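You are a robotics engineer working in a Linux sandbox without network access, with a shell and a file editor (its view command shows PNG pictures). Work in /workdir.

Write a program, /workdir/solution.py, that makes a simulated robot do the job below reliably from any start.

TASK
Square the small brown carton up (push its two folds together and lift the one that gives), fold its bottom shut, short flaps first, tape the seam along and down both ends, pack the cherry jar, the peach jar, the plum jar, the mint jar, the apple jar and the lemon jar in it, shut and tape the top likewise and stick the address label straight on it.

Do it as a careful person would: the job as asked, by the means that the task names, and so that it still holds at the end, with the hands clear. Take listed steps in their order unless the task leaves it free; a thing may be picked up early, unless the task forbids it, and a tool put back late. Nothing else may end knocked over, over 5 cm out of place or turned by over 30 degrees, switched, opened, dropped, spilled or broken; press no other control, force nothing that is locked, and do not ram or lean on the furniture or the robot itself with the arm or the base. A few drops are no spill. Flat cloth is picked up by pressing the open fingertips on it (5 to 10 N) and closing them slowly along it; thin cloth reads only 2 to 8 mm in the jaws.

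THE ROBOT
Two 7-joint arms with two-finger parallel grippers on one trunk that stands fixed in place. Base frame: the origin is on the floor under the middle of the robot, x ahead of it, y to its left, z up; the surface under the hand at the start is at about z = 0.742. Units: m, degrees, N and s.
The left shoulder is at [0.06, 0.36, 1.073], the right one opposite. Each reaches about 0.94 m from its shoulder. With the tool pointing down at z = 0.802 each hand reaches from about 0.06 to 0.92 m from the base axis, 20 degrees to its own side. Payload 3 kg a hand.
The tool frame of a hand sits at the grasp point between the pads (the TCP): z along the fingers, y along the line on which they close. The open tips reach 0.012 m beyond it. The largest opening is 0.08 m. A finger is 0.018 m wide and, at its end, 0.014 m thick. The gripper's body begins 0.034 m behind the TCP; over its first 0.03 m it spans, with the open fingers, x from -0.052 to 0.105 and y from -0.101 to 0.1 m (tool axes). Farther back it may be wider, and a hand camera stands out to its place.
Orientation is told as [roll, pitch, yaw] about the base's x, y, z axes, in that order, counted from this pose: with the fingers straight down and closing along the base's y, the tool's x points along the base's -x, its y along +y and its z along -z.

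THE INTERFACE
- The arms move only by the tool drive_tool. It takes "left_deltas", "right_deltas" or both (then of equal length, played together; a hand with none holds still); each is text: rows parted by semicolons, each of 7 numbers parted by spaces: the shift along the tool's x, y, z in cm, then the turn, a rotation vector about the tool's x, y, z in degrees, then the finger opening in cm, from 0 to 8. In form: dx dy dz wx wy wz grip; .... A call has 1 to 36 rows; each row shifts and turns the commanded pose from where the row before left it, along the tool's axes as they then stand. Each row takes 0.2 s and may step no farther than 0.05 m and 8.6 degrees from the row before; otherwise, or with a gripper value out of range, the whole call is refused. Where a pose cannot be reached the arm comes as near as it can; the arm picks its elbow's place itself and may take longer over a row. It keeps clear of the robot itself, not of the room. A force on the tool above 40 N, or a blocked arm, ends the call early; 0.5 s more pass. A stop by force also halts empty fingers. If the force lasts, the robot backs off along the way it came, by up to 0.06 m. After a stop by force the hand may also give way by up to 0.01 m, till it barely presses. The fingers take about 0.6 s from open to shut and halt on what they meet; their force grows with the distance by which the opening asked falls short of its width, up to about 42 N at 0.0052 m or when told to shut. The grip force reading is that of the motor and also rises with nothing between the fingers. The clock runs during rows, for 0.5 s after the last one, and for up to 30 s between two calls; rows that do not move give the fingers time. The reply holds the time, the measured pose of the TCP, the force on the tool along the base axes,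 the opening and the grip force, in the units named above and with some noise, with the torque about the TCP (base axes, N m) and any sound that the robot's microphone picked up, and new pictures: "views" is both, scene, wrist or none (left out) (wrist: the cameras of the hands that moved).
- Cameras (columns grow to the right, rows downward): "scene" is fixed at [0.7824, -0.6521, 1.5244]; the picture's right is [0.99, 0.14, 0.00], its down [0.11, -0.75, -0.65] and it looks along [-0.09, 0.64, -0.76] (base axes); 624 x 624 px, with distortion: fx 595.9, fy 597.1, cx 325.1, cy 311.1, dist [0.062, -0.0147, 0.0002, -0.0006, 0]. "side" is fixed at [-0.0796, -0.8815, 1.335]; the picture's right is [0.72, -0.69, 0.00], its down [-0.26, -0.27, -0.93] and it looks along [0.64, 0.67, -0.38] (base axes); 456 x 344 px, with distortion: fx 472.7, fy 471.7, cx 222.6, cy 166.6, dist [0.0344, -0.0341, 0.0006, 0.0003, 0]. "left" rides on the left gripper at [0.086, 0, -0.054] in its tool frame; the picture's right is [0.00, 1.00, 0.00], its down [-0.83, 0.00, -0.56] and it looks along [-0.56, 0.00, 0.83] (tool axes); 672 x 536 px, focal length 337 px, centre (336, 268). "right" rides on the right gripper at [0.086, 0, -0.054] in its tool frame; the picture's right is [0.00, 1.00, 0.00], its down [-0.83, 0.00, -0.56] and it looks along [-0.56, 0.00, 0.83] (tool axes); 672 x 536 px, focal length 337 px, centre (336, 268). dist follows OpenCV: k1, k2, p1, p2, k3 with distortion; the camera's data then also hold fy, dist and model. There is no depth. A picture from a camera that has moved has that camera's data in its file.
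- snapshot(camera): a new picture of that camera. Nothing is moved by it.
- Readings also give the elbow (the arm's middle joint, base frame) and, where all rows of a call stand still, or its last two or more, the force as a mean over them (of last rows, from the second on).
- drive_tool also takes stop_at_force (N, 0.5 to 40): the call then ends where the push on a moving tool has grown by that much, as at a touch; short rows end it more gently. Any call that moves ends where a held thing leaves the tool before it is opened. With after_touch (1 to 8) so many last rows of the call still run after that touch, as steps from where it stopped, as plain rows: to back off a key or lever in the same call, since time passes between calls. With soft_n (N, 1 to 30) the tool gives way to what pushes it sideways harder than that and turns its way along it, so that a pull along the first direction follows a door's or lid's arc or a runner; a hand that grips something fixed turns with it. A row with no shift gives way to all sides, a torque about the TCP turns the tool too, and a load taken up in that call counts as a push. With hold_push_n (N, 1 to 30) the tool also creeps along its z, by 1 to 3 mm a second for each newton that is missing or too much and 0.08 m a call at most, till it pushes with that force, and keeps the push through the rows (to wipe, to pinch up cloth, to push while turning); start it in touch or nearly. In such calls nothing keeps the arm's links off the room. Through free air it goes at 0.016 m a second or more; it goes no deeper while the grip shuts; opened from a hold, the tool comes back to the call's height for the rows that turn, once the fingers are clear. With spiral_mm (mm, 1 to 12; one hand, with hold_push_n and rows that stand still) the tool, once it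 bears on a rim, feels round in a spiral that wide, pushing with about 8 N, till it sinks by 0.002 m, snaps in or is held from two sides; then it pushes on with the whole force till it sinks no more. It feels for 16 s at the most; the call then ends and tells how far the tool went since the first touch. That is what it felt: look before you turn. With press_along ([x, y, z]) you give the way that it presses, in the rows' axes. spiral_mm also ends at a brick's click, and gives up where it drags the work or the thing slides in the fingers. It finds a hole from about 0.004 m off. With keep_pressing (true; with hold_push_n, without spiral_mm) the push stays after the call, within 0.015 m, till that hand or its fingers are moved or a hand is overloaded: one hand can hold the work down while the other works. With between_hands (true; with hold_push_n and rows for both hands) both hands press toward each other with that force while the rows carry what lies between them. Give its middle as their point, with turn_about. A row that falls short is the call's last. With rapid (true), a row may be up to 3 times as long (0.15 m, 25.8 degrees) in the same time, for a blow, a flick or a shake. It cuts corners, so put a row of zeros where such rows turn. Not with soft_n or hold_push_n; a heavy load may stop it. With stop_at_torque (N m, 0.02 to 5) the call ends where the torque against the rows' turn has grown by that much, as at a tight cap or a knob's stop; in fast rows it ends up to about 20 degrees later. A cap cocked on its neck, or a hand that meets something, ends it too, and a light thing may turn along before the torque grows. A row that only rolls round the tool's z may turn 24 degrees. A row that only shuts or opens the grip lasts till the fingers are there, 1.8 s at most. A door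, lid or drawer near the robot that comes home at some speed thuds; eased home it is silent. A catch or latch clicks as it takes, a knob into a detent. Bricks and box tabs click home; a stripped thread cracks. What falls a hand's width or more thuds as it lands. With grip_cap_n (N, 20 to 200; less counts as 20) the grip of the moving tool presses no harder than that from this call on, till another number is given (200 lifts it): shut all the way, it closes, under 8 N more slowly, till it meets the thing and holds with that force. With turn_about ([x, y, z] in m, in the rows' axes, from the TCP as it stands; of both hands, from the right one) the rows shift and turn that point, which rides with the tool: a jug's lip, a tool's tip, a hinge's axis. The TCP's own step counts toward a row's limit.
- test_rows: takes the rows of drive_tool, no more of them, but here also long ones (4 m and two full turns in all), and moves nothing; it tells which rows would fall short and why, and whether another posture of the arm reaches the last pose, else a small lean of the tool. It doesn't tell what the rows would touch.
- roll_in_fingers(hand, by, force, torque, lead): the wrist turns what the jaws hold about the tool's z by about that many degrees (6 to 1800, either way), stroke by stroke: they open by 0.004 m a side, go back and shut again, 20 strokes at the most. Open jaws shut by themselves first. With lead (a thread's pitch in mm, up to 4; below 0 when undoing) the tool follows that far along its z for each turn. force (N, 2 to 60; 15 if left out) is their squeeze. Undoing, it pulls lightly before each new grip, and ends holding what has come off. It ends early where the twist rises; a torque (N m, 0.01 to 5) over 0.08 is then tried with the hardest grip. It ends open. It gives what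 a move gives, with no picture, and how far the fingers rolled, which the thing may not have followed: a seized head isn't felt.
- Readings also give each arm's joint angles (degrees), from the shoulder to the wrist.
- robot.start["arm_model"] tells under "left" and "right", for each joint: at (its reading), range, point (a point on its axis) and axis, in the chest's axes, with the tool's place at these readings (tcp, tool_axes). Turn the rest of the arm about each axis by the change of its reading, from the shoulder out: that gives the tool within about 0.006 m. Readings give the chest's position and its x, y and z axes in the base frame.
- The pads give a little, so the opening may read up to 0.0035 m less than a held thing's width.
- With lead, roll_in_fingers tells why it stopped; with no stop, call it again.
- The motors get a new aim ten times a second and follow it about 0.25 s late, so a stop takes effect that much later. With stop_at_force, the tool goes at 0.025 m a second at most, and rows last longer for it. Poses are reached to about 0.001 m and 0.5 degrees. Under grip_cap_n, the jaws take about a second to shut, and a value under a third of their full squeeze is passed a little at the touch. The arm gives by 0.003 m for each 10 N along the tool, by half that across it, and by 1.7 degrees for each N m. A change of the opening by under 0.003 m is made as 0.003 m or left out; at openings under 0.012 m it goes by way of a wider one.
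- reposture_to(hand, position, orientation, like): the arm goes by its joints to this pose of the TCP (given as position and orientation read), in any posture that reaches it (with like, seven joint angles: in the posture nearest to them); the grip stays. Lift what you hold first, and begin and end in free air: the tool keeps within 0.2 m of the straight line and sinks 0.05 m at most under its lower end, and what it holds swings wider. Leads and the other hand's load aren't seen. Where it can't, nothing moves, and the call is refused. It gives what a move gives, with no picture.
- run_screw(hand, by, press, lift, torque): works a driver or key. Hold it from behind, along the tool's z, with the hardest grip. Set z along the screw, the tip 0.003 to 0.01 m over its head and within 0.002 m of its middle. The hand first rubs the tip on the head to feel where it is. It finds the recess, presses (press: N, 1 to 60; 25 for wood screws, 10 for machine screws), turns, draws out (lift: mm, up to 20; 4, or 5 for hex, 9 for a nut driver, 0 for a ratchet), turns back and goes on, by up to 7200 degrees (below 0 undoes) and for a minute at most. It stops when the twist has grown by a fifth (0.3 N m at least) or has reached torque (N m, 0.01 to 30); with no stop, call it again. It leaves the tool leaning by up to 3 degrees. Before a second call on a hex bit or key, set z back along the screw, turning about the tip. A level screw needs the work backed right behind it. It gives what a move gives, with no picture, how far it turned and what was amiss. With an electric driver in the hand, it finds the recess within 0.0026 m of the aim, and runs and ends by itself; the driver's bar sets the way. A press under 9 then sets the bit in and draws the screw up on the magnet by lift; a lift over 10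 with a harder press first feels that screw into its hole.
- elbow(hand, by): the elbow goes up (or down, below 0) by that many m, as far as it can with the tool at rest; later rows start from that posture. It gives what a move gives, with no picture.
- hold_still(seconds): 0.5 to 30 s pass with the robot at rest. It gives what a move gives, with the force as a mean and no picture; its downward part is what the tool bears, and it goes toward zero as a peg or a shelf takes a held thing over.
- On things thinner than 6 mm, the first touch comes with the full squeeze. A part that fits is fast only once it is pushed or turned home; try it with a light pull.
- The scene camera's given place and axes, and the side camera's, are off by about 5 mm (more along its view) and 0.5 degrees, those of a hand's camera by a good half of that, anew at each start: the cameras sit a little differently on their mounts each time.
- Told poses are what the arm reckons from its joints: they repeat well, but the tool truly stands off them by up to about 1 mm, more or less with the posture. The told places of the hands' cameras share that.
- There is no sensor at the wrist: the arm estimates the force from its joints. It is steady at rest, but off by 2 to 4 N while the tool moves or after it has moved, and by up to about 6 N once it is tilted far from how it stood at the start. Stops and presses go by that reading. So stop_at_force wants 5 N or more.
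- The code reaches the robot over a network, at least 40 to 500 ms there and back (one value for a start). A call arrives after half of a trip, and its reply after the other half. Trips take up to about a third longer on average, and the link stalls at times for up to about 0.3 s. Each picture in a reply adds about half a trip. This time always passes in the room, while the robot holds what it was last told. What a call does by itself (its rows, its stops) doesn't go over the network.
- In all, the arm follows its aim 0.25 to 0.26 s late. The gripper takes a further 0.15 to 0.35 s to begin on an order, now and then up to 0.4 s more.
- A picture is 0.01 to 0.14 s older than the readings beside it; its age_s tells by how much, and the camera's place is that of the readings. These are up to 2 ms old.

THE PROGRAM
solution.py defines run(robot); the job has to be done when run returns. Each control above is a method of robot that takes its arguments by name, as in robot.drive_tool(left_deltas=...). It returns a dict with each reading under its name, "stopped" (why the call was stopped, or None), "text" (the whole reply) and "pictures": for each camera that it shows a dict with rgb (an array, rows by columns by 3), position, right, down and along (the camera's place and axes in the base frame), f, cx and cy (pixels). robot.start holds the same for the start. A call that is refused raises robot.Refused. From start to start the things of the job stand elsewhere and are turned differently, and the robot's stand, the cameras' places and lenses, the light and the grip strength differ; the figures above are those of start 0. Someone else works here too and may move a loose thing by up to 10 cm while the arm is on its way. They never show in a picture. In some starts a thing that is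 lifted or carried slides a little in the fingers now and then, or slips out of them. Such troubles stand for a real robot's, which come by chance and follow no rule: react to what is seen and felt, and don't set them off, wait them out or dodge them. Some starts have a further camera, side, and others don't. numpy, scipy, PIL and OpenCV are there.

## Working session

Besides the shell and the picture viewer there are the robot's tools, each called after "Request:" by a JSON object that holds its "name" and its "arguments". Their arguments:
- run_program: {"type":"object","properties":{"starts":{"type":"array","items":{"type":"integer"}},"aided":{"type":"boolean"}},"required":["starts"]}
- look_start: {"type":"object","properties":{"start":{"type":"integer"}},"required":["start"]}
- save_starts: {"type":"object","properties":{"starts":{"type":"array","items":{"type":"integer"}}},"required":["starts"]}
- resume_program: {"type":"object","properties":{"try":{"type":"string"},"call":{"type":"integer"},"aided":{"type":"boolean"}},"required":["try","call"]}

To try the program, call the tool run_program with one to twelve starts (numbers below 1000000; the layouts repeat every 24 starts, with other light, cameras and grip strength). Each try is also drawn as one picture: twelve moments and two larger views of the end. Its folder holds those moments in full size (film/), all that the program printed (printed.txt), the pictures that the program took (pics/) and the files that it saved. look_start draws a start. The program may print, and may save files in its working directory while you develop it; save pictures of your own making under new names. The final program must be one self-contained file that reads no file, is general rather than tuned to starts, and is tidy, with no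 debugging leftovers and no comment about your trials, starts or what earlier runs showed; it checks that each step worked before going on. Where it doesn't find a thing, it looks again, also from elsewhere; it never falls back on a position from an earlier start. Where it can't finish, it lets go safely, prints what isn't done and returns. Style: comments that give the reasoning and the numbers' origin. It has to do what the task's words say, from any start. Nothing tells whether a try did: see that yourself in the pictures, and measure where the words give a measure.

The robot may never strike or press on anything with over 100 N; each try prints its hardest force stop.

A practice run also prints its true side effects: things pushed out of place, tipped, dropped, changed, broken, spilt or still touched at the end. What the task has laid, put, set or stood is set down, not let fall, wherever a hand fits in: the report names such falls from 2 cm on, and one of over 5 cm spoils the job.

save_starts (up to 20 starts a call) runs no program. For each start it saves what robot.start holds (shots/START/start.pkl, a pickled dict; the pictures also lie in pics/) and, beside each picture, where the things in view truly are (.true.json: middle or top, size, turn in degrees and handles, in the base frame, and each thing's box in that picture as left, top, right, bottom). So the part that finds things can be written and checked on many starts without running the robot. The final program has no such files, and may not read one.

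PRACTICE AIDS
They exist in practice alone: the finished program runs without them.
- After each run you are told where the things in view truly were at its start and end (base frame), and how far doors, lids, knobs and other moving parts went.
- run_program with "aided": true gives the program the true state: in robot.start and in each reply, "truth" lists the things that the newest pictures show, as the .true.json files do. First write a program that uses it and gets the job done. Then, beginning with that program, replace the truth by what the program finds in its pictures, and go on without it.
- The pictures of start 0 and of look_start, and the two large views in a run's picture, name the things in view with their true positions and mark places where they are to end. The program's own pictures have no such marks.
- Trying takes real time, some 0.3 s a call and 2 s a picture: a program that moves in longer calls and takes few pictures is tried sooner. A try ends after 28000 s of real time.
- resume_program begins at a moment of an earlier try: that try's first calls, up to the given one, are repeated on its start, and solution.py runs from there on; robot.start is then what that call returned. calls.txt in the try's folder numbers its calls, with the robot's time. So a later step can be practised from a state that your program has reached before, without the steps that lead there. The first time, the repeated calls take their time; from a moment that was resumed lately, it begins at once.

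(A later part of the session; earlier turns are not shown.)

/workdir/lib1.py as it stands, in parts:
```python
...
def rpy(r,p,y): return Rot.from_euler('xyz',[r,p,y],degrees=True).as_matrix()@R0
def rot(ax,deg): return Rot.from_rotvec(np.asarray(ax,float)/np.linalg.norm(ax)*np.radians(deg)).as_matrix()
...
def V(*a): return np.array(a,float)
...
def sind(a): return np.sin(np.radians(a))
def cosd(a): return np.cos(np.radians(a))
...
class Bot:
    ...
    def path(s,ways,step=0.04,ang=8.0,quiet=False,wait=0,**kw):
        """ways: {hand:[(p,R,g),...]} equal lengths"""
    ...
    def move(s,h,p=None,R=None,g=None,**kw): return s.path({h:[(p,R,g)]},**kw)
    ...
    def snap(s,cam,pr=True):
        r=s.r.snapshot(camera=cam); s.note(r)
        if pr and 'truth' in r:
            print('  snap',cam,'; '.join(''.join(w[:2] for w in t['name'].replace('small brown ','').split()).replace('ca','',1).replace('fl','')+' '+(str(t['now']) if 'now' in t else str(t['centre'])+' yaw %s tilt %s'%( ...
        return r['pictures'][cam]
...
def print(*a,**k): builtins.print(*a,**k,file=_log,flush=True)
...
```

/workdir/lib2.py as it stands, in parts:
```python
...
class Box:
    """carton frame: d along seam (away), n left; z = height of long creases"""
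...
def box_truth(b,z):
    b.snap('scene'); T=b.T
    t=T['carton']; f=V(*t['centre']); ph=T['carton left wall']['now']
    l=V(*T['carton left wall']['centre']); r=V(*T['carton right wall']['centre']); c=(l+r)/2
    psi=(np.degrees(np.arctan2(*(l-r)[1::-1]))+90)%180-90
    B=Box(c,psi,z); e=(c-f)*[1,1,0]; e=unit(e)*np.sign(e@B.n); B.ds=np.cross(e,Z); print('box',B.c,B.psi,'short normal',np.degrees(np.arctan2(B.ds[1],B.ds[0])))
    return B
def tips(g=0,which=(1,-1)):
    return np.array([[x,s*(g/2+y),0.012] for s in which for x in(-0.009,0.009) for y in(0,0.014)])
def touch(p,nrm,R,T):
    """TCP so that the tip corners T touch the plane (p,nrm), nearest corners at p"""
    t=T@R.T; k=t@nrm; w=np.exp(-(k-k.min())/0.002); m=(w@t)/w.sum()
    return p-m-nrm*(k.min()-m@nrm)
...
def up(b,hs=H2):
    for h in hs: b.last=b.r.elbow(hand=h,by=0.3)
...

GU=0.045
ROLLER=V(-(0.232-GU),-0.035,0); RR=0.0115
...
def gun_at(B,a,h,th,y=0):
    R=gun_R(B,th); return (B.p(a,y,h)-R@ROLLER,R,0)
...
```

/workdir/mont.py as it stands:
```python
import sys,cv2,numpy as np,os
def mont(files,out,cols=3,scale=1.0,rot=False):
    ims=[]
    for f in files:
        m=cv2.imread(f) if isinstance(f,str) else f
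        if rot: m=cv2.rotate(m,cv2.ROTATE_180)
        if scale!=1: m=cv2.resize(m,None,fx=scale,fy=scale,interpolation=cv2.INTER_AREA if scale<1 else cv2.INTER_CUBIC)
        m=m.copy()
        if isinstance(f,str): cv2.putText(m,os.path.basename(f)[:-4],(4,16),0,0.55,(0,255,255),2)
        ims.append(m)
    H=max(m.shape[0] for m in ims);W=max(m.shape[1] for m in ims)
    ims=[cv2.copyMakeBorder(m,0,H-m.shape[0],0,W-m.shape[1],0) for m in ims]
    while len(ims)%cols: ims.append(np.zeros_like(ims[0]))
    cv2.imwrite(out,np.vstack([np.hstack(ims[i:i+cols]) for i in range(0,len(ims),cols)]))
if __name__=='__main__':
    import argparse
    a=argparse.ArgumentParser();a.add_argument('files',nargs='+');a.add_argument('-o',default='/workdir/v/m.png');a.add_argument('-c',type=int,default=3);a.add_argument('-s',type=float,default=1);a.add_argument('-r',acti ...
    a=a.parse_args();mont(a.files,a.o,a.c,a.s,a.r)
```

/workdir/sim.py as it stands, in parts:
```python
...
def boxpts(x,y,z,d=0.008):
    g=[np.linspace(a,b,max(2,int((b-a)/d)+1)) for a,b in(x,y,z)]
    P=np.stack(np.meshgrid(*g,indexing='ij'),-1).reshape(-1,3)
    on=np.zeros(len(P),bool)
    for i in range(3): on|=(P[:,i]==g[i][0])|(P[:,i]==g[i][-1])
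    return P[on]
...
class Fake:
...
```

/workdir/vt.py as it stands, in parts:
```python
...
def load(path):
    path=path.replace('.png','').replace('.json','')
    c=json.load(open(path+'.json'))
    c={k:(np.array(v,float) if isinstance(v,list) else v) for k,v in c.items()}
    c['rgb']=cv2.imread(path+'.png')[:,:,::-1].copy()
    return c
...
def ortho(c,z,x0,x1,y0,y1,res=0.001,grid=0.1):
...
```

```bash
cd /workdir; W=220 ./lg grep -v snap; cat > crop.py <<'E'
import sys,cv2,glob,numpy as np
from mont import mont
# crop.py N [scale]: last N scene/side pictures of newest run, cropped round the carton
d=sorted(glob.glob('/workdir/runs/*'))[-1]; n=int(sys.argv[1]); s=float(sys.argv[2]) if len(sys.argv)>2 else 1.4
ims=[]
for f in sorted(glob.glob(d+'/pics/*.png'))[-n:]:
    m=cv2.imread(f)
    if 'scene' in f: m=m[110:390,130:490]
    elif 'side' in f: m=cv2.resize(m[50:236,60:300],(360,280),interpolation=cv2.INTER_CUBIC)
    else: m=cv2.resize(cv2.rotate(m,cv2.ROTATE_180),(360,280),interpolation=cv2.INTER_AREA)
    m=cv2.resize(m,None,fx=s,fy=s,interpolation=cv2.INTER_CUBIC); cv2.putText(m,f.split('/')[-1][:-4],(4,16),0,0.55,(0,255,255),2); ims.append(m)
mont(ims,'/workdir/v/m.png',cols=min(len(ims),int(sys.argv[3]) if len(sys.argv)>3 else 2))
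E
python3 crop.py 4
```

```text
/workdir/runs/033_start0
   l [0.4246, -0.0414, 0.9977] [-89.5, 60.8, 8.3] F [-5.4, 1.8, -3.0] T [-0.11, 1.08, -0.22] g 0.022 41.7 [28, 5, 5, 147, 128, 71, -8]  
   l [0.4251, -0.0414, 1.0069] [-90.0, 60.8, 7.9] F [-3.6, 1.9, -5.1] T [-0.01, 1.14, -0.28] g 0.0223 42.1 [28, 4, 5, 147, 127, 71, -6]  
   l [0.4247, -0.0413, 1.0215] [-89.9, 60.5, 7.9] F [-1.0, 0.4, -5.4] T [-0.14, 0.95, -0.42] g 0.0223 42.4 [28, 2, 6, 147, 127, 70, -5]  
   l [0.4246, -0.0413, 1.0367] [-89.9, 60.4, 7.9] F [-1.9, 1.0, -5.9] T [-0.25, 0.96, -0.31] g 0.0223 42.0 [28, -1, 6, 147, 127, 68, -3]  
   l [0.4246, -0.0416, 1.0496] [-89.9, 60.4, 7.8] F [-2.9, -0.3, -5.4] T [-0.18, 1.07, -0.28] g 0.0223 41.5 [28, -2, 6, 147, 126, 67, -2]  
   l [0.4835, -0.0328, 1.0939] [-90.2, 74.0, 7.2] F [3.6, 0.5, -0.2] T [0.08, -0.25, -0.28] g 0.022 41.8 [26, -1, 3, 139, 119, 66, 20]  
   l [0.5651, -0.0216, 1.1088] [-91.5, 88.2, 6.1] F [1.9, 2.3, 2.3] T [0.24, -0.1, 0.05] g 0.022 41.7 [23, 7, 1, 126, 113, 68, 40]  
   l [0.5651, -0.0216, 1.1088] [-91.5, 88.2, 6.1] F [1.9, 2.3, 2.3] T [0.24, -0.1, 0.05] g 0.022 41.7 [23, 7, 1, 126, 113, 68, 40]  
   r [0.6847, -0.0029, 0.9254] [-0.1, -33.4, 130.0] F [0.5, -0.4, 15.9] T [-0.11, 0.3, -0.05] g 0.0797 0.5 [-1, 52, 35, 73, 5, 71, -108]  
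clock: 349.4
left_position: [0.5651, -0.0216, 1.1088]
left_orientation: [-91.5, 88.2, 6.1]
left_wrist_force: [1.9, 2.3, 2.3]
left_mean force: [1.68, 2.19, 3.0]
left_torque: [0.24, -0.1, 0.05]
left_opening: 0.022
left_grip_force: 41.7
left_joint angles: [22.8, 7.2, 1.0, 125.9, 112.6, 67.7, 40.5]
left_elbow: [0.171, 0.3119, 1.3761]
right_position: [0.6847, -0.0029, 0.9254]
right_orientation: [-0.1, -33.4, 130.0]
right_wrist_force: [0.5, -0.4, 15.9]
right_mean force: [0.44, -0.34, 15.86]
right_torque: [-0.11, 0.3, -0.05]
right_opening: 0.0797
right_grip_force: 0.5
right_joint angles: [-1.2, 52.1, 35.3, 72.7, 5.2, 70.6, -107.5]
right_elbow: [0.352, -0.3179, 1.2139]
left joints allow a turn about the tool's z of: [250.0, -70.0]
chest position: [-0.0005, 0.0001, 1.0729]
chest axes: [[1.0, 0.0, 0.0004], [0.0, 1.0, 0.0], [-0.0004, 0.0, 1.0]]
heard: rip, rip
{'name': 'red tape gun', 'centre': [0.549, -0.024, 1.062], 'size': [0.307, 0.125, 0.058], 'yaw': 10.0, 'tilt': 90, 'foot_top_z': [0.907, 1.218], 'handles': [[0.564, -0.022, 1.156]]}
['carton front bottom flap', 'red tape gun', 'carton left bottom flap', 'carton back wall', 'carton right wall', 'carton left wall', 'plum jar']
```

View /workdir/v/m.png

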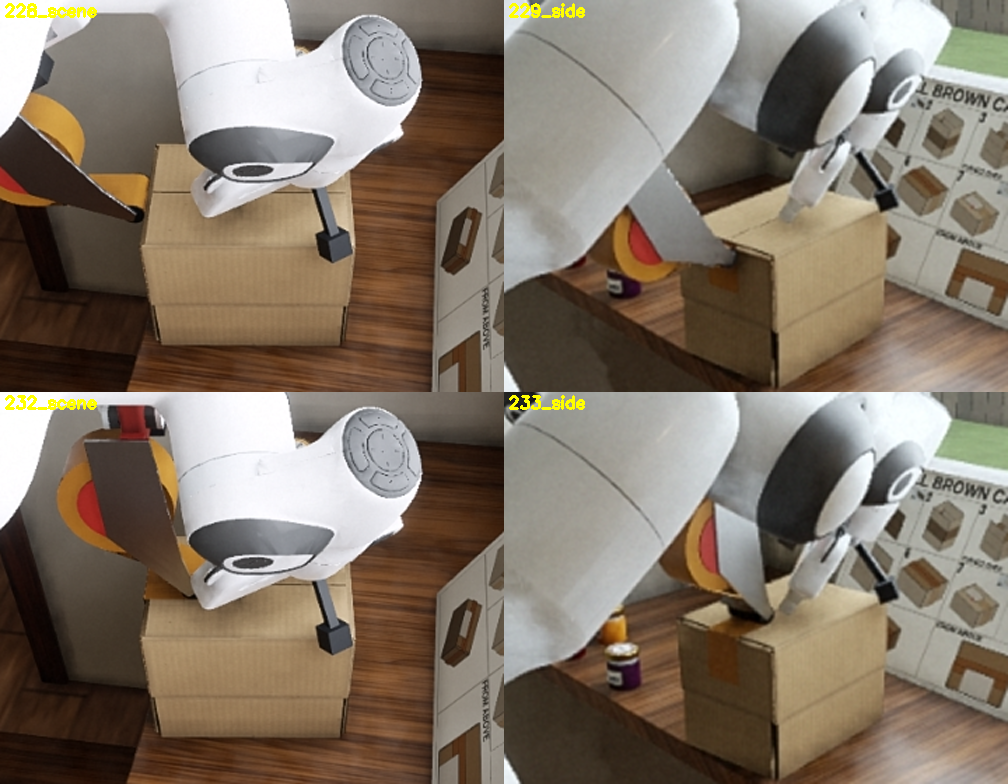

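```bash
cd /workdir; ./rp; cat > solution.py <<'E'
import sys; sys.path.insert(0,'/workdir')
from lib2 import *
def heard(b): print('   ',[l for l in b.last['text'].split('\n') if 'heard' in l])
def run(robot):
    b=Bot(robot)
    B=Box((0.6605,-.010),7.8,0.9085)
    b.path({'left':[gun_at(B,-.06,.010,90)]},wait=1)
    R=B.R(90,30); hp=touch(B.p(0.0,-0.072,0.0015),Z,R,tips(0.08))
    p,R0=b.cmd['right']
    b.path({'right':[(p+V(0,0,.02),R0,8),(hp+Z*0.025,R,8),(hp,R,8),(hp-Z*0.008,R,8)]},step=0.02,wait=2); b.snap('scene')
    for a in(0,0.06,0.1):
        b.path({'left':[gun_at(B,a,.010,90)]},step=0.01,wait=2); heard(b)
    b.snap('scene')
    b.path({'left':[gun_at(B,.108,.009,98),gun_at(B,.113,.004,108),gun_at(B,.115,-.004,116)]},step=0.005,wait=2); heard(b)
    for h in (-.025,-.05):
        b.path({'left':[gun_at(B,.114,h,116)]},step=0.005,wait=2); heard(b)
    b.snap('scene'); b.snap('side')
    for th in (122,126,130,134):
        b.path({'left':[gun_at(B,.115,-.05,th)]},ang=2,wait=2); heard(b)
    b.snap('scene'); print(b.T.get('red tape gun'))
E
```

```text
184 349.7 s snapshot;
```

Request:
{"name": "resume_program", "arguments": {"try": "033_start0", "call": 184, "aided": true}}

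```text
start 0: the program ran to its end; ended at 376 s after 17 calls; force stops 2, the hardest at 47 N; side effects: gift carton front bottom is still touched; gift gun is still touched; picture: runs/034_start0/film.png
truly, at the start (base frame, m): small brown carton middle [0.71, 0.045, 0.744], turned -90.0 degrees; cherry jar middle [0.645, 0.215, 0.77], turned -105.0 degrees; small brown carton inside top [0.67, 0.045, 0.82], turned -90.0 degrees; peach jar middle [0.736, 0.18, 0.77], turned -87.0 degrees; plum jar middle [0.809, 0.215, 0.77], turned -91.0 degrees; mint jar middle [0.636, -0.4, 0.77], turned -87.0 degrees; apple jar middle [0.667, -0.257, 0.77], turned -166.0 degrees; lemon jar middle [0.897, -0.303, 0.77], turned -11.0 degrees; address label middle [0.76, -0.395, 0.817], turned -90.0 degrees; small brown carton left bottom flap middle [0.63, 0.075, 0.75], turned to 0.0 degrees (shut 90.0, open 0.0); small brown carton front bottom flap middle [0.626, 0.045, 0.744], turned to 0.0 degrees (shut 90.0, open 0.0); small brown carton right bottom flap middle [0.63, -0.135, 0.746], turned to -0.0 degrees (shut 90.0, open 0.0); small brown carton back bottom flap middle [0.626, -0.105, 0.753], turned to 0.0 degrees (shut 90.0, open 0.0); small brown carton left wall middle [0.71, 0.075, 0.75], turned to 2.0 degrees (shut 90.0, open 0.0); label feeder middle [0.786, -0.395, 0.779], turned -90.0 degrees; small brown carton right wall middle [0.71, -0.135, 0.746], turned to 2.0 degrees (shut 90.0, open 0.0)
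truly, at the end (base frame, m): small brown carton middle [0.659, -0.088, 0.863], turned 8.0 degrees; cherry jar middle [0.584, 0.4, 0.77], turned -105.0 degrees; small brown carton inside top [0.649, -0.012, 0.903], turned 8.0 degrees; peach jar middle [0.661, 0.41, 0.77], turned -117.0 degrees; plum jar middle [0.585, 0.252, 0.77], turned -91.0 degrees; mint jar middle [0.681, -0.55, 0.77], turned -87.0 degrees; apple jar middle [0.6, -0.55, 0.77], turned -166.0 degrees; lemon jar middle [0.897, -0.303, 0.77], turned -11.0 degrees; address label middle [0.76, -0.395, 0.817], turned -90.0 degrees; small brown carton front bottom flap middle [0.654, -0.051, 0.909], turned to 90.3 degrees (shut 90.0, open 0.0); red tape gun middle [0.833, 0.014, 0.997], turned -173.0 degrees; small brown carton left bottom flap middle [0.581, -0.022, 0.905], turned to 90.0 degrees (shut 90.0, open 0.0); small brown carton back bottom flap middle [0.643, 0.026, 0.909], turned to 90.3 degrees (shut 90.0, open 0.0); small brown carton right wall middle [0.754, 0.003, 0.863], turned to 89.9 degrees (shut 90.0, open 0.0); small brown carton front top flap middle [0.659, -0.087, 0.78], turned to 1.5 degrees (shut 90.0, open 0.0); small brown carton left wall middle [0.543, -0.027, 0.863], turned to 89.9 degrees (shut 90.0, open 0.0)
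truly, parts that move: small brown carton left bottom flap turns from 90 (shut) to 0 (open) degrees: 0 at the start, 0 to 90 on the way, 90 at the end; small brown carton front bottom flap turns from 90 (shut) to 0 (open) degrees: 0 at the start, 0 to 90.3 on the way, 90.3 at the end; small brown carton right bottom flap turns from 90 (shut) to 0 (open) degrees: -0 at the start, -0 to 90 on the way, 90 at the end; small brown carton back bottom flap turns from 90 (shut) to 0 (open) degrees: 0 at the start, 0 to 90.3 on the way, 90.3 at the end; small brown carton left wall turns from 90 (shut) to 0 (open) degrees: 2 at the start, 2 to 89.9 on the way, 89.9 at the end; small brown carton right wall turns from 90 (shut) to 0 (open) degrees: 2 at the start, 2 to 89.9 on the way, 89.9 at the end; small brown carton back wall turns from 90 (shut) to 0 (open) degrees: 90.1 at the start, 90.1 to 90.1 on the way, 90.1 at the end; small brown carton front top flap turns from 90 (shut) to 0 (open) degrees: 1.5 at the start, 1.5 to 1.6 on the way, 1.5 at the end
```

```bash
cd /workdir; W=200 ./lg; python3 crop.py 4
```

```text
/workdir/runs/034_start0
   l [0.5667, -0.0231, 1.1096] [-94.2, 89.0, 3.5] F [2.2, 2.8, 8.3] T [0.36, -0.47, 0.02] g 0.022 41.7 [23, 8, 1, 126, 113, 67, 41]  
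   r [0.6693, -0.081, 0.9254] [-0.1, -29.5, 97.8] F [-10.9, -2.1, 34.4] T [-0.2, 0.39, -0.09] g 0.08 0.3 [-11, 34, 34, 104, 16, 43, -92]  
  snap scene  [0.671, -0.086, 0.863] yaw 8.0 tilt 90; frbo 90.3; lebo 90.0; ribo 90.0; babo 90.3; lewa 89.9; riwa 89.9
   l [0.6242, -0.0162, 1.1099] [-111.6, 89.6, -14.0] F [1.0, 1.5, 9.9] T [0.3, -0.25, -0.07] g 0.022 41.7 [21, 15, 0, 115, 109, 69, 46]  
    ['heard: rip']
   l [0.6832, -0.0081, 1.1098] [-118.7, 89.7, -21.1] F [-1.0, 1.3, 9.2] T [0.16, -0.18, -0.07] g 0.022 42.3 [22, 23, -5, 104, 107, 71, 50]  
    ['heard: rip, rip']
   l [0.7229, -0.0026, 1.1098] [-108.9, 89.5, -11.4] F [-1.2, 1.4, 11.3] T [0.28, -0.08, -0.02] g 0.022 41.5 [21, 29, -5, 95, 106, 72, 53]  
    ['heard: rip']
  snap scene  [0.671, -0.086, 0.863] yaw 8.0 tilt 90; frbo 90.3; lebo 90.0; ribo 90.0; babo 90.3; lewa 89.9; riwa 89.9
   l [0.8241, 0.0133, 1.0834] [89.7, 64.9, -172.5] F [5.4, 1.8, -3.2] T [0.17, -0.66, -0.13] g 0.0223 41.9 [16, 50, -5, 66, 102, 73, 88]  
    ['heard: rip']
   l [0.8243, 0.0133, 1.075] [90.5, 65.1, -171.7] F [11.5, 2.7, 17.6] T [0.37, -0.35, -0.28] g 0.0223 41.7 [16, 51, -4, 66, 103, 73, 87]  
    ['heard: snap, rip, snap']
   l [0.827, 0.0135, 1.0735] [92.1, 65.6, -170.0] F [2.5, 2.5, 0.4] T [0.03, 0.23, -0.36] g 0.022 42.1 [15, 51, -3, 65, 103, 73, 87] stopped in row 5 (left hand): the force on the tool passed its limi
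    []
  snap scene  [0.672, -0.086, 0.863] yaw 8.0 tilt 90; frbo 90.3; ribo 90.0; lebo 90.0; babo 90.3; riwa 89.9; lewa 89.9
  snap side  [0.672, -0.086, 0.863] yaw 8.0 tilt 90; frbo 90.3; ribo 90.0; lebo 90.0; babo 90.3; riwa 89.9; lewa 89.9
   l [0.8485, 0.0178, 1.0607] [91.5, 58.8, -170.5] F [3.9, 2.0, 1.4] T [0.05, 0.24, -0.35] g 0.022 41.7 [14, 58, -3, 56, 101, 73, 96] stopped in row 6 (left hand): the force on the tool passed its lim
    ['heard: rip, snap, rip, snap']
   l [0.8572, 0.0179, 1.0457] [91.6, 53.5, -170.8] F [11.4, 5.1, 23.2] T [0.08, 1.07, -0.29] g 0.0226 42.5 [13, 62, -2, 50, 101, 73, 103]  
    ['heard: rip, snap, rip, snap']
   l [0.8665, 0.0179, 1.0235] [90.0, 50.6, -172.1] F [2.6, 2.7, -3.7] T [0.21, -0.02, -0.12] g 0.022 41.6 [13, 68, -3, 42, 100, 72, 108]  
    []
   l [0.8758, 0.0203, 1.0173] [89.8, 46.2, -172.1] F [2.1, 1.7, -3.5] T [0.16, -0.14, -0.1] g 0.022 41.7 [13, 76, -3, 30, 99, 72, 117]  
    []
  snap scene  [0.659, -0.088, 0.863] yaw 8.0 tilt 90; frbo 90.3; ribo 90.0; lebo 90.0; babo 90.3; riwa 89.9; frto 1.5
{'name': 'red tape gun', 'centre': [0.833, 0.014, 0.997], 'size': [0.307, 0.125, 0.058], 'yaw': -173.0, 'tilt': 89, 'foot_top_z': [0.842, 1.152], 'handles': [[0.909, 0.024, 1.053]]}
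```

View /workdir/v/m.png

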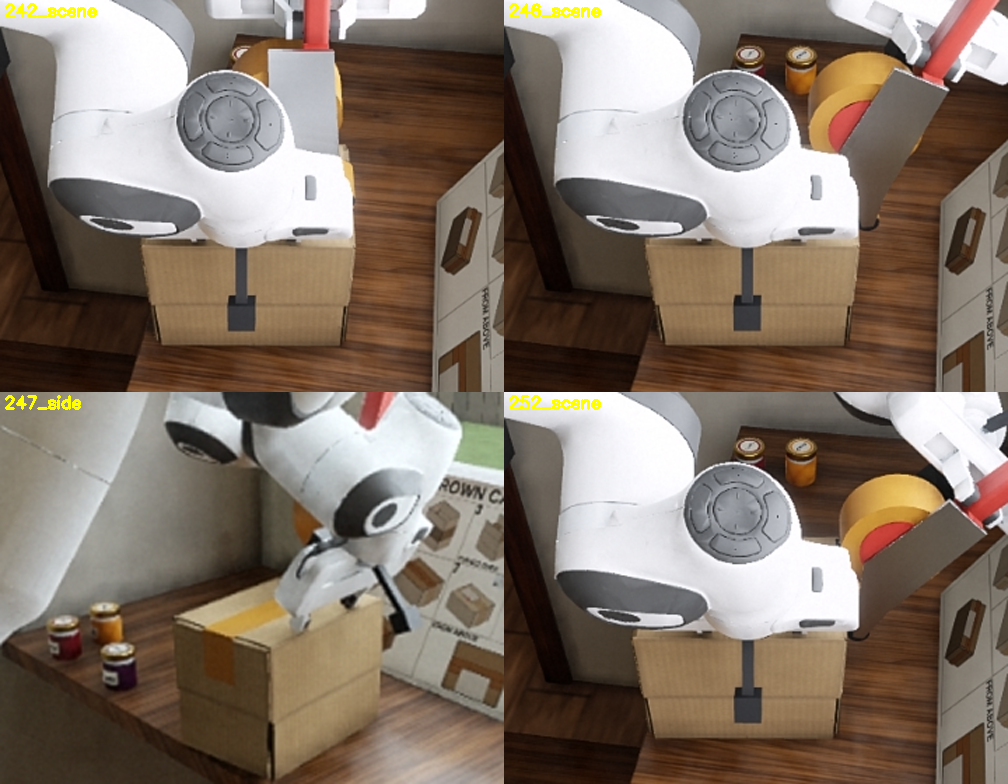

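```bash
cd /workdir
cat >> lib2.py <<'E'
def heard(b): print('   ',[l for l in b.last['text'].split('\n') if 'heard' in l])
E
cat > solution.py <<'E'
import sys; sys.path.insert(0,'/workdir')
from lib2 import *
def run(robot):
    b=Bot(robot)
    B=Box((0.6605,-.010),7.8,0.9085)
    b.path({'left':[gun_at(B,-.06,.0105,90)]},wait=1)
    R=B.R(90,30); hp=touch(B.p(0.0,-0.072,0.0015),Z,R,tips(0.08))
    p,R0=b.cmd['right']
    b.path({'right':[(p+V(0,0,.02),R0,8),(hp+Z*0.025,R,8),(hp,R,8),(hp-Z*0.004,R,8)]},step=0.02,wait=2)
    b.path({'left':[gun_at(B,.107,.0105,90)]},step=0.015,wait=2); heard(b)
    b.path({'left':[gun_at(B,.13,.0115,90),gun_at(B,.165,.0,90)]},step=0.01,wait=2); heard(b); b.snap('scene')
    for h in (-.02,-.03,-.04,-.05,-.06,-.07,-.08):
        b.path({'left':[gun_at(B,.165,h,90)]},step=0.01,wait=2); print(h); heard(b)
        if 'snap' in b.last['text']: break
    b.snap('scene')
    b.path({'left':[gun_at(B,.185,h,90),gun_at(B,.19,0.06,90),gun_at(B,.1,0.1,90,0.15)]},step=0.02,wait=2); heard(b)
    b.snap('scene')
    b.path({'right':[(hp+Z*0.05,R,8),(V(0.8,-0.12,0.95),rpy(0,0,125),8)]}); b.snap('right'); b.snap('scene'); b.snap('side')
E
```

```text
(no output)
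```

Request:
{"name": "resume_program", "arguments": {"try": "033_start0", "call": 184, "aided": true}}

```text
start 0: the program ran to its end; ended at 377 s after 19 calls; force stops 2, the hardest at 48 N; side effects: gift gun is still touched; picture: runs/035_start0/film.png
truly, at the start (base frame, m): small brown carton middle [0.71, 0.045, 0.744], turned -90.0 degrees; cherry jar middle [0.645, 0.215, 0.77], turned -105.0 degrees; small brown carton inside top [0.67, 0.045, 0.82], turned -90.0 degrees; peach jar middle [0.736, 0.18, 0.77], turned -87.0 degrees; plum jar middle [0.809, 0.215, 0.77], turned -91.0 degrees; mint jar middle [0.636, -0.4, 0.77], turned -87.0 degrees; apple jar middle [0.667, -0.257, 0.77], turned -166.0 degrees; lemon jar middle [0.897, -0.303, 0.77], turned -11.0 degrees; address label middle [0.76, -0.395, 0.817], turned -90.0 degrees; small brown carton left bottom flap middle [0.63, 0.075, 0.75], turned to 0.0 degrees (shut 90.0, open 0.0); small brown carton front bottom flap middle [0.626, 0.045, 0.744], turned to 0.0 degrees (shut 90.0, open 0.0); small brown carton right bottom flap middle [0.63, -0.135, 0.746], turned to -0.0 degrees (shut 90.0, open 0.0); small brown carton back bottom flap middle [0.626, -0.105, 0.753], turned to 0.0 degrees (shut 90.0, open 0.0); small brown carton left wall middle [0.71, 0.075, 0.75], turned to 2.0 degrees (shut 90.0, open 0.0); label feeder middle [0.786, -0.395, 0.779], turned -90.0 degrees; small brown carton right wall middle [0.71, -0.135, 0.746], turned to 2.0 degrees (shut 90.0, open 0.0)
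truly, at the end (base frame, m): small brown carton middle [0.638, -0.09, 0.863], turned 8.0 degrees; cherry jar middle [0.584, 0.4, 0.77], turned -105.0 degrees; small brown carton inside top [0.627, -0.014, 0.903], turned 8.0 degrees; peach jar middle [0.661, 0.41, 0.77], turned -117.0 degrees; plum jar middle [0.585, 0.252, 0.77], turned -91.0 degrees; mint jar middle [0.681, -0.55, 0.77], turned -87.0 degrees; apple jar middle [0.6, -0.55, 0.77], turned -166.0 degrees; lemon jar middle [0.897, -0.303, 0.77], turned -11.0 degrees; address label middle [0.76, -0.395, 0.817], turned -90.0 degrees; red tape gun middle [0.687, 0.146, 1.151], turned 144.0 degrees; small brown carton right bottom flap middle [0.695, -0.005, 0.905], turned to 90.0 degrees (shut 90.0, open 0.0); small brown carton right wall middle [0.733, 0.001, 0.863], turned to 89.9 degrees (shut 90.0, open 0.0); small brown carton front bottom flap middle [0.632, -0.052, 0.909], turned to 90.3 degrees (shut 90.0, open 0.0); small brown carton right top flap middle [0.733, 0.0, 0.784], turned to 0.0 degrees (shut 90.0, open 0.0); carton leaflet middle [0.974, -0.03, 0.875], turned -90.0 degrees; small brown carton back bottom flap middle [0.622, 0.024, 0.909], turned to 90.3 degrees (shut 90.0, open 0.0)
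truly, parts that move: small brown carton left bottom flap turns from 90 (shut) to 0 (open) degrees: 0 at the start, 0 to 90 on the way, 90 at the end; small brown carton front bottom flap turns from 90 (shut) to 0 (open) degrees: 0 at the start, 0 to 90.3 on the way, 90.3 at the end; small brown carton right bottom flap turns from 90 (shut) to 0 (open) degrees: -0 at the start, -0 to 90 on the way, 90 at the end; small brown carton back bottom flap turns from 90 (shut) to 0 (open) degrees: 0 at the start, 0 to 90.3 on the way, 90.3 at the end; small brown carton left wall turns from 90 (shut) to 0 (open) degrees: 2 at the start, 2 to 89.9 on the way, 89.9 at the end; small brown carton right wall turns from 90 (shut) to 0 (open) degrees: 2 at the start, 2 to 89.9 on the way, 89.9 at the end; small brown carton back wall turns from 90 (shut) to 0 (open) degrees: 90.1 at the start, 90.1 to 90.1 on the way, 90.1 at the end; small brown carton front top flap turns from 90 (shut) to 0 (open) degrees: 1.1 at the start, 1.1 to 1.1 on the way, 1.1 at the end
```

```bash
cd /workdir; W=170 ./lg; python3 crop.py 6 1.3 3
```

```text
/workdir/runs/035_start0
   l [0.5666, -0.023, 1.1096] [-94.4, 89.0, 3.3] F [2.3, 2.7, 8.4] T [0.34, -0.45, -0.05] g 0.022 41.7 [23, 7, 1, 126, 113, 68, 41]  
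   r [0.6692, -0.0813, 0.9255] [-0.1, -29.7, 98.1] F [-8.8, -1.7, 26.8] T [-0.15, 0.28, 0.0] g 0.0797 0.1 [-11, 34, 34, 104, 16, 43, -92]  
   l [0.7327, 0.0004, 1.1048] [-89.7, 88.6, 8.1] F [6.4, 1.9, 1.5] T [0.2, -0.94, -0.08] g 0.022 41.7 [20, 31, -5, 93, 106, 72, 53]  
    ['heard: rip, rip']
   l [0.7887, 0.0077, 1.0924] [93.1, 89.4, -169.2] F [0.0, 2.3, -3.3] T [0.22, 0.23, 0.02] g 0.022 42.0 [18, 42, -5, 78, 104, 73, 60]  
    []
  snap scene  [0.671, -0.086, 0.863] yaw 8.0 tilt 90; frbo 90.3; lebo 90.0; ribo 90.0; babo 90.3; lewa 89.9; riwa 89.9
   l [0.7886, 0.0071, 1.0723] [93.5, 89.4, -168.8] F [1.5, 0.6, -3.4] T [0.14, 0.27, -0.01] g 0.022 41.5 [17, 43, -5, 78, 104, 73, 58]  
-0.02
    []
   l [0.788, 0.0074, 1.0624] [93.7, 89.4, -168.6] F [3.1, 1.6, -4.2] T [0.21, 0.17, -0.29] g 0.022 41.8 [17, 44, -4, 78, 104, 73, 57]  
-0.03
    []
   l [0.7885, 0.0073, 1.0546] [133.9, 89.9, -128.4] F [4.8, 2.6, 3.0] T [0.39, -0.21, -0.14] g 0.022 41.7 [18, 45, -6, 78, 106, 74, 56]  
-0.04
    []
   l [0.7903, 0.0082, 1.0532] [-103.1, 89.3, -5.5] F [8.7, 2.9, 15.3] T [0.52, -0.41, -0.25] g 0.022 42.0 [18, 45, -6, 77, 106, 74, 56]  
-0.05
    []
   l [0.7919, 0.0082, 1.052] [-100.4, 88.6, -2.7] F [12.7, 3.7, 29.3] T [0.71, -0.54, -0.29] g 0.022 42.2 [18, 46, -6, 77, 106, 74, 55]  
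-0.06
    []
   l [0.7942, 0.0086, 1.0508] [-104.6, 87.9, -6.8] F [3.1, 3.1, 0.4] T [0.19, -0.15, -0.11] g 0.022 42.1 [18, 46, -6, 77, 106, 74, 54] stopped in row 2 (left hand): the f
-0.07
    []
   l [0.7956, 0.0085, 1.0494] [-99.1, 87.3, -1.1] F [2.8, 3.2, -2.1] T [0.09, -0.03, -0.26] g 0.022 41.7 [17, 46, -5, 76, 105, 74, 53] stopped in row 5 (left hand): the f
-0.08
    []
  snap scene  [0.672, -0.086, 0.863] yaw 8.0 tilt 90; frbo 90.3; ribo 90.0; lebo 90.0; babo 90.3; riwa 89.9; lewa 89.9
   l [0.7043, 0.1484, 1.1955] [96.4, 89.8, -165.9] F [3.8, 2.0, -4.1] T [0.16, -0.06, -0.46] g 0.022 41.7 [10, 16, -9, 103, 96, 84, 61]  
    ['heard: snap']
  snap scene  [0.638, -0.09, 0.863] yaw 8.0 tilt 90; frbo 90.3; ribo 90.0; babo 90.3; riwa 89.9; lebo 90.0; frto 1.1
   r [0.8, -0.1204, 0.9496] [0.0, 0.0, 124.9] F [-0.3, 1.8, -2.0] T [-0.13, 0.1, -0.08] g 0.0797 0.0 [7, 54, 20, 57, -17, 72, -100]  
  snap right  [0.638, -0.09, 0.863] yaw 8.0 tilt 90; ribo 90.0; riwa 89.9; frbo 90.3; rito 0.0; le [0.974, -0.03, 0.875] yaw -90.0 tilt 0; babo 90.3
  snap scene  [0.638, -0.09, 0.863] yaw 8.0 tilt 90; ribo 90.0; riwa 89.9; frbo 90.3; rito 0.0; le [0.974, -0.03, 0.875] yaw -90.0 tilt 0; babo 90.3
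  snap side  [0.638, -0.09, 0.863] yaw 8.0 tilt 90; ribo 90.0; riwa 89.9; frbo 90.3; rito 0.0; le [0.974, -0.03, 0.875] yaw -90.0 tilt 0; babo 90.3
```

View /workdir/v/m.png

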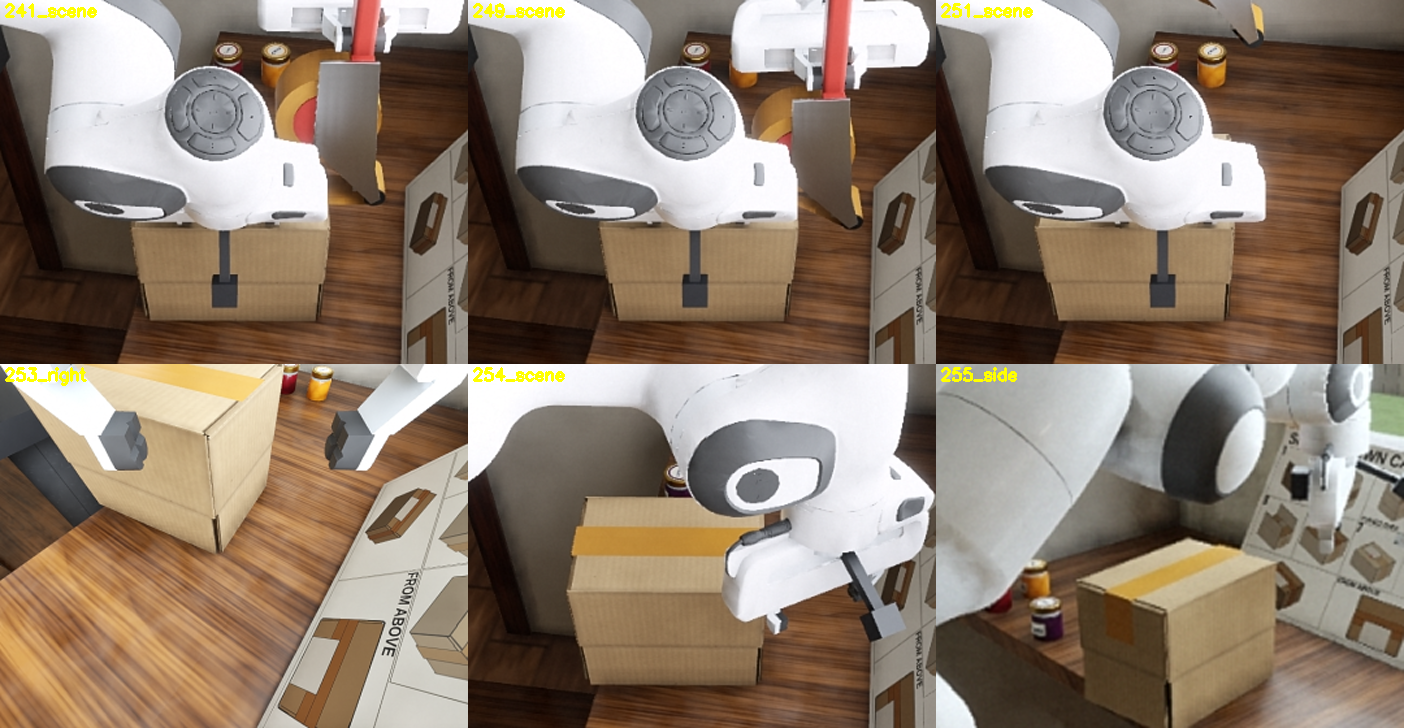

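```bash
cd /workdir; cat tr.py | head -20; python3 - <<'E'
import json,glob
for i in range(24):
    T={}
    for f in glob.glob(f'shots/{i}/pics/*.true.json'):
        d=json.load(open(f)); d=d if isinstance(d,list) else d.get('things',d)
        for t in d: T[t['name']]=t
    g=lambda n:(T[n]['centre'],T[n].get('yaw')) if n in T else None
    print(i,g('small brown carton'),'feed',g('label feeder'),'leaf',g('carton leaflet'),'gun',g('red tape gun'))
E
```

```text
import json,glob,pickle
def truth(i):
    T={}
    for f in glob.glob(f'/workdir/shots/{i}/pics/*.true.json'):
        for t in json.load(open(f))['things']: T[t['name']]=t
    return T
0 ([0.71, 0.045, 0.744], -90.0) feed ([0.786, -0.395, 0.779], -90.0) leaf None gun None
1 ([0.642, 0.169, 0.744], -77.0) feed None leaf None gun None
2 ([0.644, 0.107, 0.744], -89.0) feed ([0.795, -0.34, 0.779], -98.0) leaf None gun None
3 ([0.699, 0.082, 0.744], -97.0) feed None leaf None gun None
4 ([0.721, 0.116, 0.744], -90.0) feed None leaf None gun None
5 ([0.67, 0.028, 0.744], -77.0) feed None leaf None gun None
6 ([0.641, 0.176, 0.744], -75.0) feed ([0.762, -0.231, 0.779], -83.0) leaf None gun None
7 None feed ([0.793, -0.249, 0.779], -87.0) leaf None gun None
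8 ([0.67, 0.1, 0.744], -91.0) feed None leaf None gun None
9 ([0.648, 0.099, 0.744], -93.0) feed None leaf None gun None
10 ([0.66, 0.186, 0.744], -74.0) feed None leaf None gun None
11 ([0.71, 0.195, 0.744], -90.0) feed None leaf None gun ([0.759, 0.499, 0.771], 10.0)
12 None feed ([0.767, -0.211, 0.779], -93.0) leaf None gun None
13 ([0.701, 0.035, 0.744], -79.0) feed None leaf None gun None
14 ([0.635, 0.198, 0.744], -80.0) feed ([0.77, -0.231, 0.779], -95.0) leaf None gun None
15 ([0.716, 0.075, 0.744], -98.0) feed None leaf None gun ([0.799, 0.408, 0.771], 13.0)
16 ([0.662, 0.195, 0.744], -73.0) feed ([0.785, -0.226, 0.779], -88.0) leaf None gun None
17 ([0.719, 0.103, 0.744], -98.0) feed None leaf None gun None
18 ([0.71, 0.195, 0.744], -90.0) feed None leaf None gun None
19 None feed None leaf None gun None
20 None feed ([0.783, -0.335, 0.779], -90.0) leaf None gun None
21 ([0.71, 0.195, 0.744], -90.0) feed ([0.786, -0.245, 0.779], -90.0) leaf None gun ([0.759, 0.499, 0.771], 10.0)
22 None feed ([0.867, -0.289, 0.779], -96.0) leaf None gun None
23 ([0.71, 0.095, 0.744], -90.0) feed ([0.786, -0.345, 0.779], -90.0) leaf None gun None
```

```bash
cd /workdir; python3 - <<'E'
from vt import *
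from mont import mont
ims=[]
for i in (1,3,5,6,10,15,16,22):
    f=glob.glob(f'shots/{i}/pics/*scene.png')[0]
    c=load(f); m=ortho(c,0.742,0.45,1.15,-0.55,0.75,0.003,0.1); cv2.putText(m,str(i),(380,220),0,0.8,(0,0,255),2); ims.append(m)
mont(ims,'v/m.png',cols=3)
E
```

```text
(no output)
```

View /workdir/v/m.png

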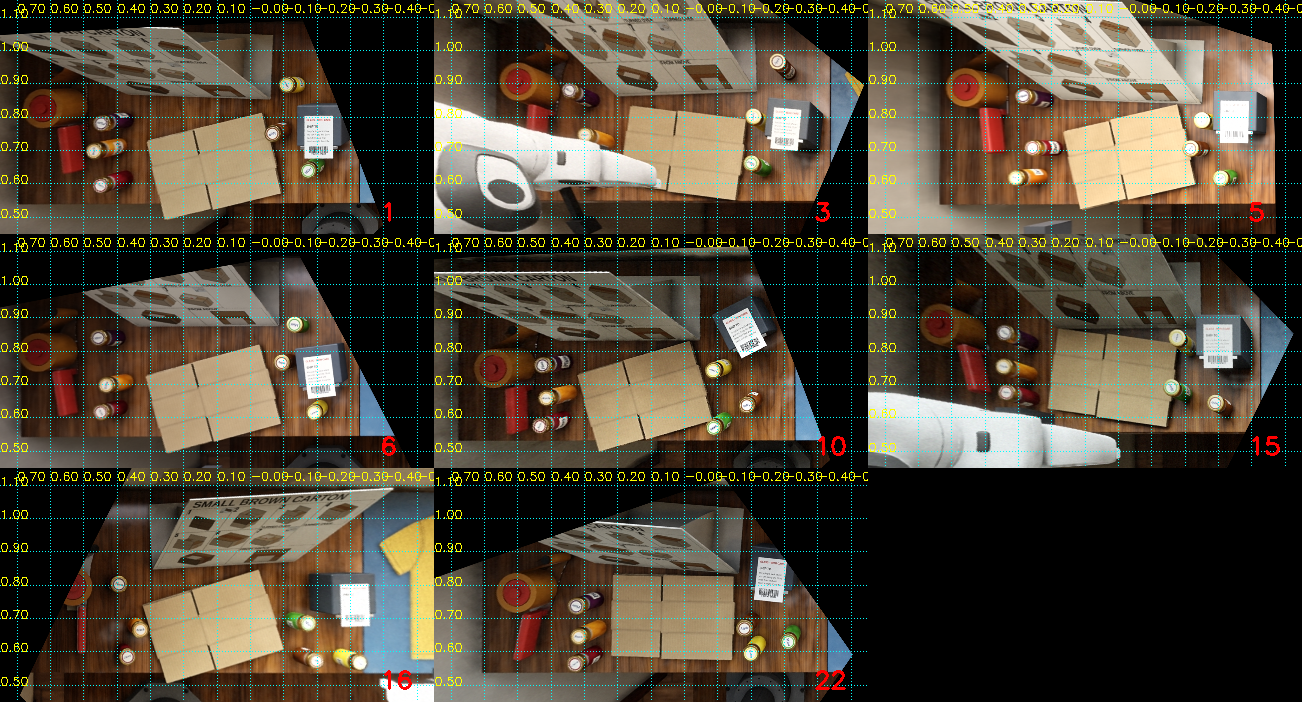

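```bash
cd /workdir
python3 - <<'E'
s=open('lib2.py').read()
i=s.index('GU=0.045')
s=s[:i]+'''GU=0.05
ROLLER=V(0.232-GU,0.035,0); RR=0.0115
def gun_R(B,th):
    u=B.d*cosd(th)-Z*sind(th); v=-Z*cosd(th)-B.d*sind(th)
    return np.column_stack([u,-v,-B.n])
def gun_at(B,a,h,th,y=0):
    R=gun_R(B,th); return (B.p(a,y,h)-R@ROLLER,R,0)
def take_gun(b,c,yaw):
    Q=rot(Z,yaw); R=rpy(0,0,yaw-180); p=V(c[0],c[1],0.771)+Q@V(GU,0,0)
    b.path({'left':[(p+Z*0.15,rpy(0,0,yaw-90),5),(p+Z*0.09,R,5)]},quiet=True); b.move('left',p,R,step=0.02,wait=1)
    b.move('left',g=0,grip_cap_n=200,wait=2)
    b.path({'left':[(p+Z*0.02,R,0)]},step=0.01,quiet=True);b.move('left',p+Z*0.15,step=0.03); return p,R
def heard(b): print('   ',[l for l in b.last['text'].split('\\n') if 'heard' in l])
def tape(b,B,tail=0.055):
    b.path({'left':[(V(0.6,0.27,1.1),rot(Y,30)@b.cmd['left'][1],0),gun_at(B,-0.15,0.06,70,0.08)]}); up(b,['left'])
    b.path({'left':[gun_at(B,-0.14,0.03,70),gun_at(B,-0.135,-tail,70)]})
    b.path({'left':[gun_at(B,-.113,-tail,70)]},step=0.005,wait=2); heard(b)
    b.path({'left':[gun_at(B,-.113,-0.003,70),gun_at(B,-.112,.004,70),gun_at(B,-.108,.009,72),gun_at(B,-.102,.0105,76),gun_at(B,-.065,.0105,85)]},step=0.008,wait=2); heard(b)
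    R=B.R(90,30); hp=touch(B.p(0.0,-0.072,0.0015),Z,R,tips(0.08))
    p,R0=b.cmd['right']
    b.path({'right':[(p+V(0,0,.02),R0,8),(hp+Z*0.025,R,8),(hp,R,8),(hp-Z*0.004,R,8)]},step=0.02,wait=2)
    b.path({'left':[gun_at(B,.03,.0105,95),gun_at(B,.06,.0095,115),gun_at(B,.095,.008,138)]},step=0.012,ang=5,wait=2); heard(b)
    b.path({'left':[gun_at(B,.106,.008,138),gun_at(B,.112,.005,138),gun_at(B,.115,-.002,138)]},step=0.005,wait=2); heard(b)
    for h in (-.03,-tail): b.path({'left':[gun_at(B,.115,h,138)]},step=0.007,wait=2); heard(b)
    b.snap('scene')
    for th,a in ((134,.116),(130,.117),(126,.119),(122,.121),(118,.122),(114,.123)):
        b.path({'left':[gun_at(B,a,-tail,th)]},ang=2,wait=2); heard(b)
        if 'snap' in b.last['text']: break
    b.path({'left':[gun_at(B,.135,-tail,th),gun_at(B,.14,0.04,115)]},step=0.02); heard(b)
    b.path({'left':[gun_at(B,.05,0.08,90,0.1)]}); heard(b)
    return hp,R
'''
open('lib2.py','w').write(s)
E
cat > solution.py <<'E'
import sys; sys.path.insert(0,'/workdir')
from lib2 import *
def run(robot,fake=False):
    b=Bot(robot)
    B0=Box((0.6595,-.0095),7.8,0.9085); B=Box((0.645,0.0),25,0.9085)
    p,R=b.cmd['right']; p=p-Z*0.005; Q=B.Q@B0.Q.T
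    b.path({'right':[(p,R,8),(B.c+Q@(p-B0.c),Q@R,8)]},step=0.004,ang=2,wait=2)
    if not fake: B=box_truth(b,0.9085)
    pg,Rg=take_gun(b,(0.673,0.3135),8.6)
    if fake: robot.extra=np.vstack([sim.boxpts((-.11,.195),(-.012,.012),(-.02,.028)),sim.boxpts((.03,.132),(-.074,.028),(-.03,.028)),sim.boxpts((.125,.195),(0,.047),(-.027,.028))])
    hp,R=tape(b,B)
    b.path({'left':[(V(0.65,0.27,1.08),rot(Y,30)@Rg,0),(pg+Z*0.1,Rg,0)]})
    b.path({'left':[(pg+Z*0.02,Rg,0),(pg,Rg,0)]},step=0.015,wait=2); b.move('left',g=5,wait=2); b.move('left',pg+Z*0.15)
    b.path({'right':[(hp+Z*0.05,R,8),(V(0.8,-0.08,0.97),rpy(0,0,135),8)]}); b.snap('right'); b.snap('scene'); b.snap('side')
if __name__=='__main__':
    import sim
    run(sim.Fake(q={'left':[6,32,-1,91,1,57,5],'right':[-1,52,35,73,5,71,-108]}),True)
E
python3 solution.py
```

```text
  1 r arms 105 wall 127 r[4,58,35,62,-1,83,-118]
  2 l arms 108 wall 43 l[-20,38,26,100,-22,47,-155]
  3 l arms 123 wall 41 lz 63 l[-17,48,22,98,-26,39,-152]
  4 l arms 149 wall 41 lz 63 l[-17,48,22,98,-26,39,-152]
  5 l arms 139 wall 41 lz 73 l[-18,46,23,99,-25,41,-153]
  6 l arms 123 wall 42 l[-21,33,29,100,-19,53,-156]
  7 l arms 83 wall 51 llim 11 l[-5,-35,50,155,153,56,-156]
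  8 l ELBOW arms 126 wall 25 l[46,-22,0,152,152,44,-179]
  9 l arms 47 wall 47 llim 6 l[45,6,0,142,157,60,-188]
 10 l arms 54 wall 133 llim 7 l[44,7,-1,141,154,60,-186]
 11 l arms 17 wall 105 llim 9 l[40,3,-6,132,139,52,-157]
 12 r arms 15 wall 118 r[-9,40,34,93,11,55,-102]
 13 l arms 17 wall 121 l[20,41,-13,84,117,66,-79]
 14 l arms 35 wall 179 l[19,45,-13,78,117,66,-77]
 15 l arms 37 wall 179 l[18,47,-13,78,118,67,-79]
 16 l arms 39 wall 179 l[18,50,-12,78,119,68,-81]
 17 l arms 37 wall 181 l[19,47,-13,80,119,68,-86]
 18 l arms 37 wall 184 l[19,45,-13,83,119,68,-90]
 19 l arms 36 wall 184 l[20,43,-13,85,120,68,-95]
 20 l arms 36 wall 185 l[21,41,-13,88,120,67,-100]
 21 l arms 35 wall 185 l[22,39,-14,90,120,67,-105]
 22 l arms 35 wall 185 l[23,38,-14,93,121,67,-109]
 23 l arms 35 wall 178 l[23,33,-15,88,116,64,-98]
 24 l arms 55 wall 101 l[29,-3,-15,129,115,59,-134]
 25 l arms 135 wall 107 l[25,37,-24,100,19,47,-180]
 26 l arms 244 wall 107 lz 63 l[22,47,-20,98,23,39,-182]
 27 l arms 254 wall 107 lz 63 l[22,47,-20,98,23,39,-182]
 28 l arms 244 wall 107 l[26,32,-26,100,17,52,-178]
 29 r arms 237 wall 107 rq4 44 r[11,59,21,44,-18,79,-109]
```

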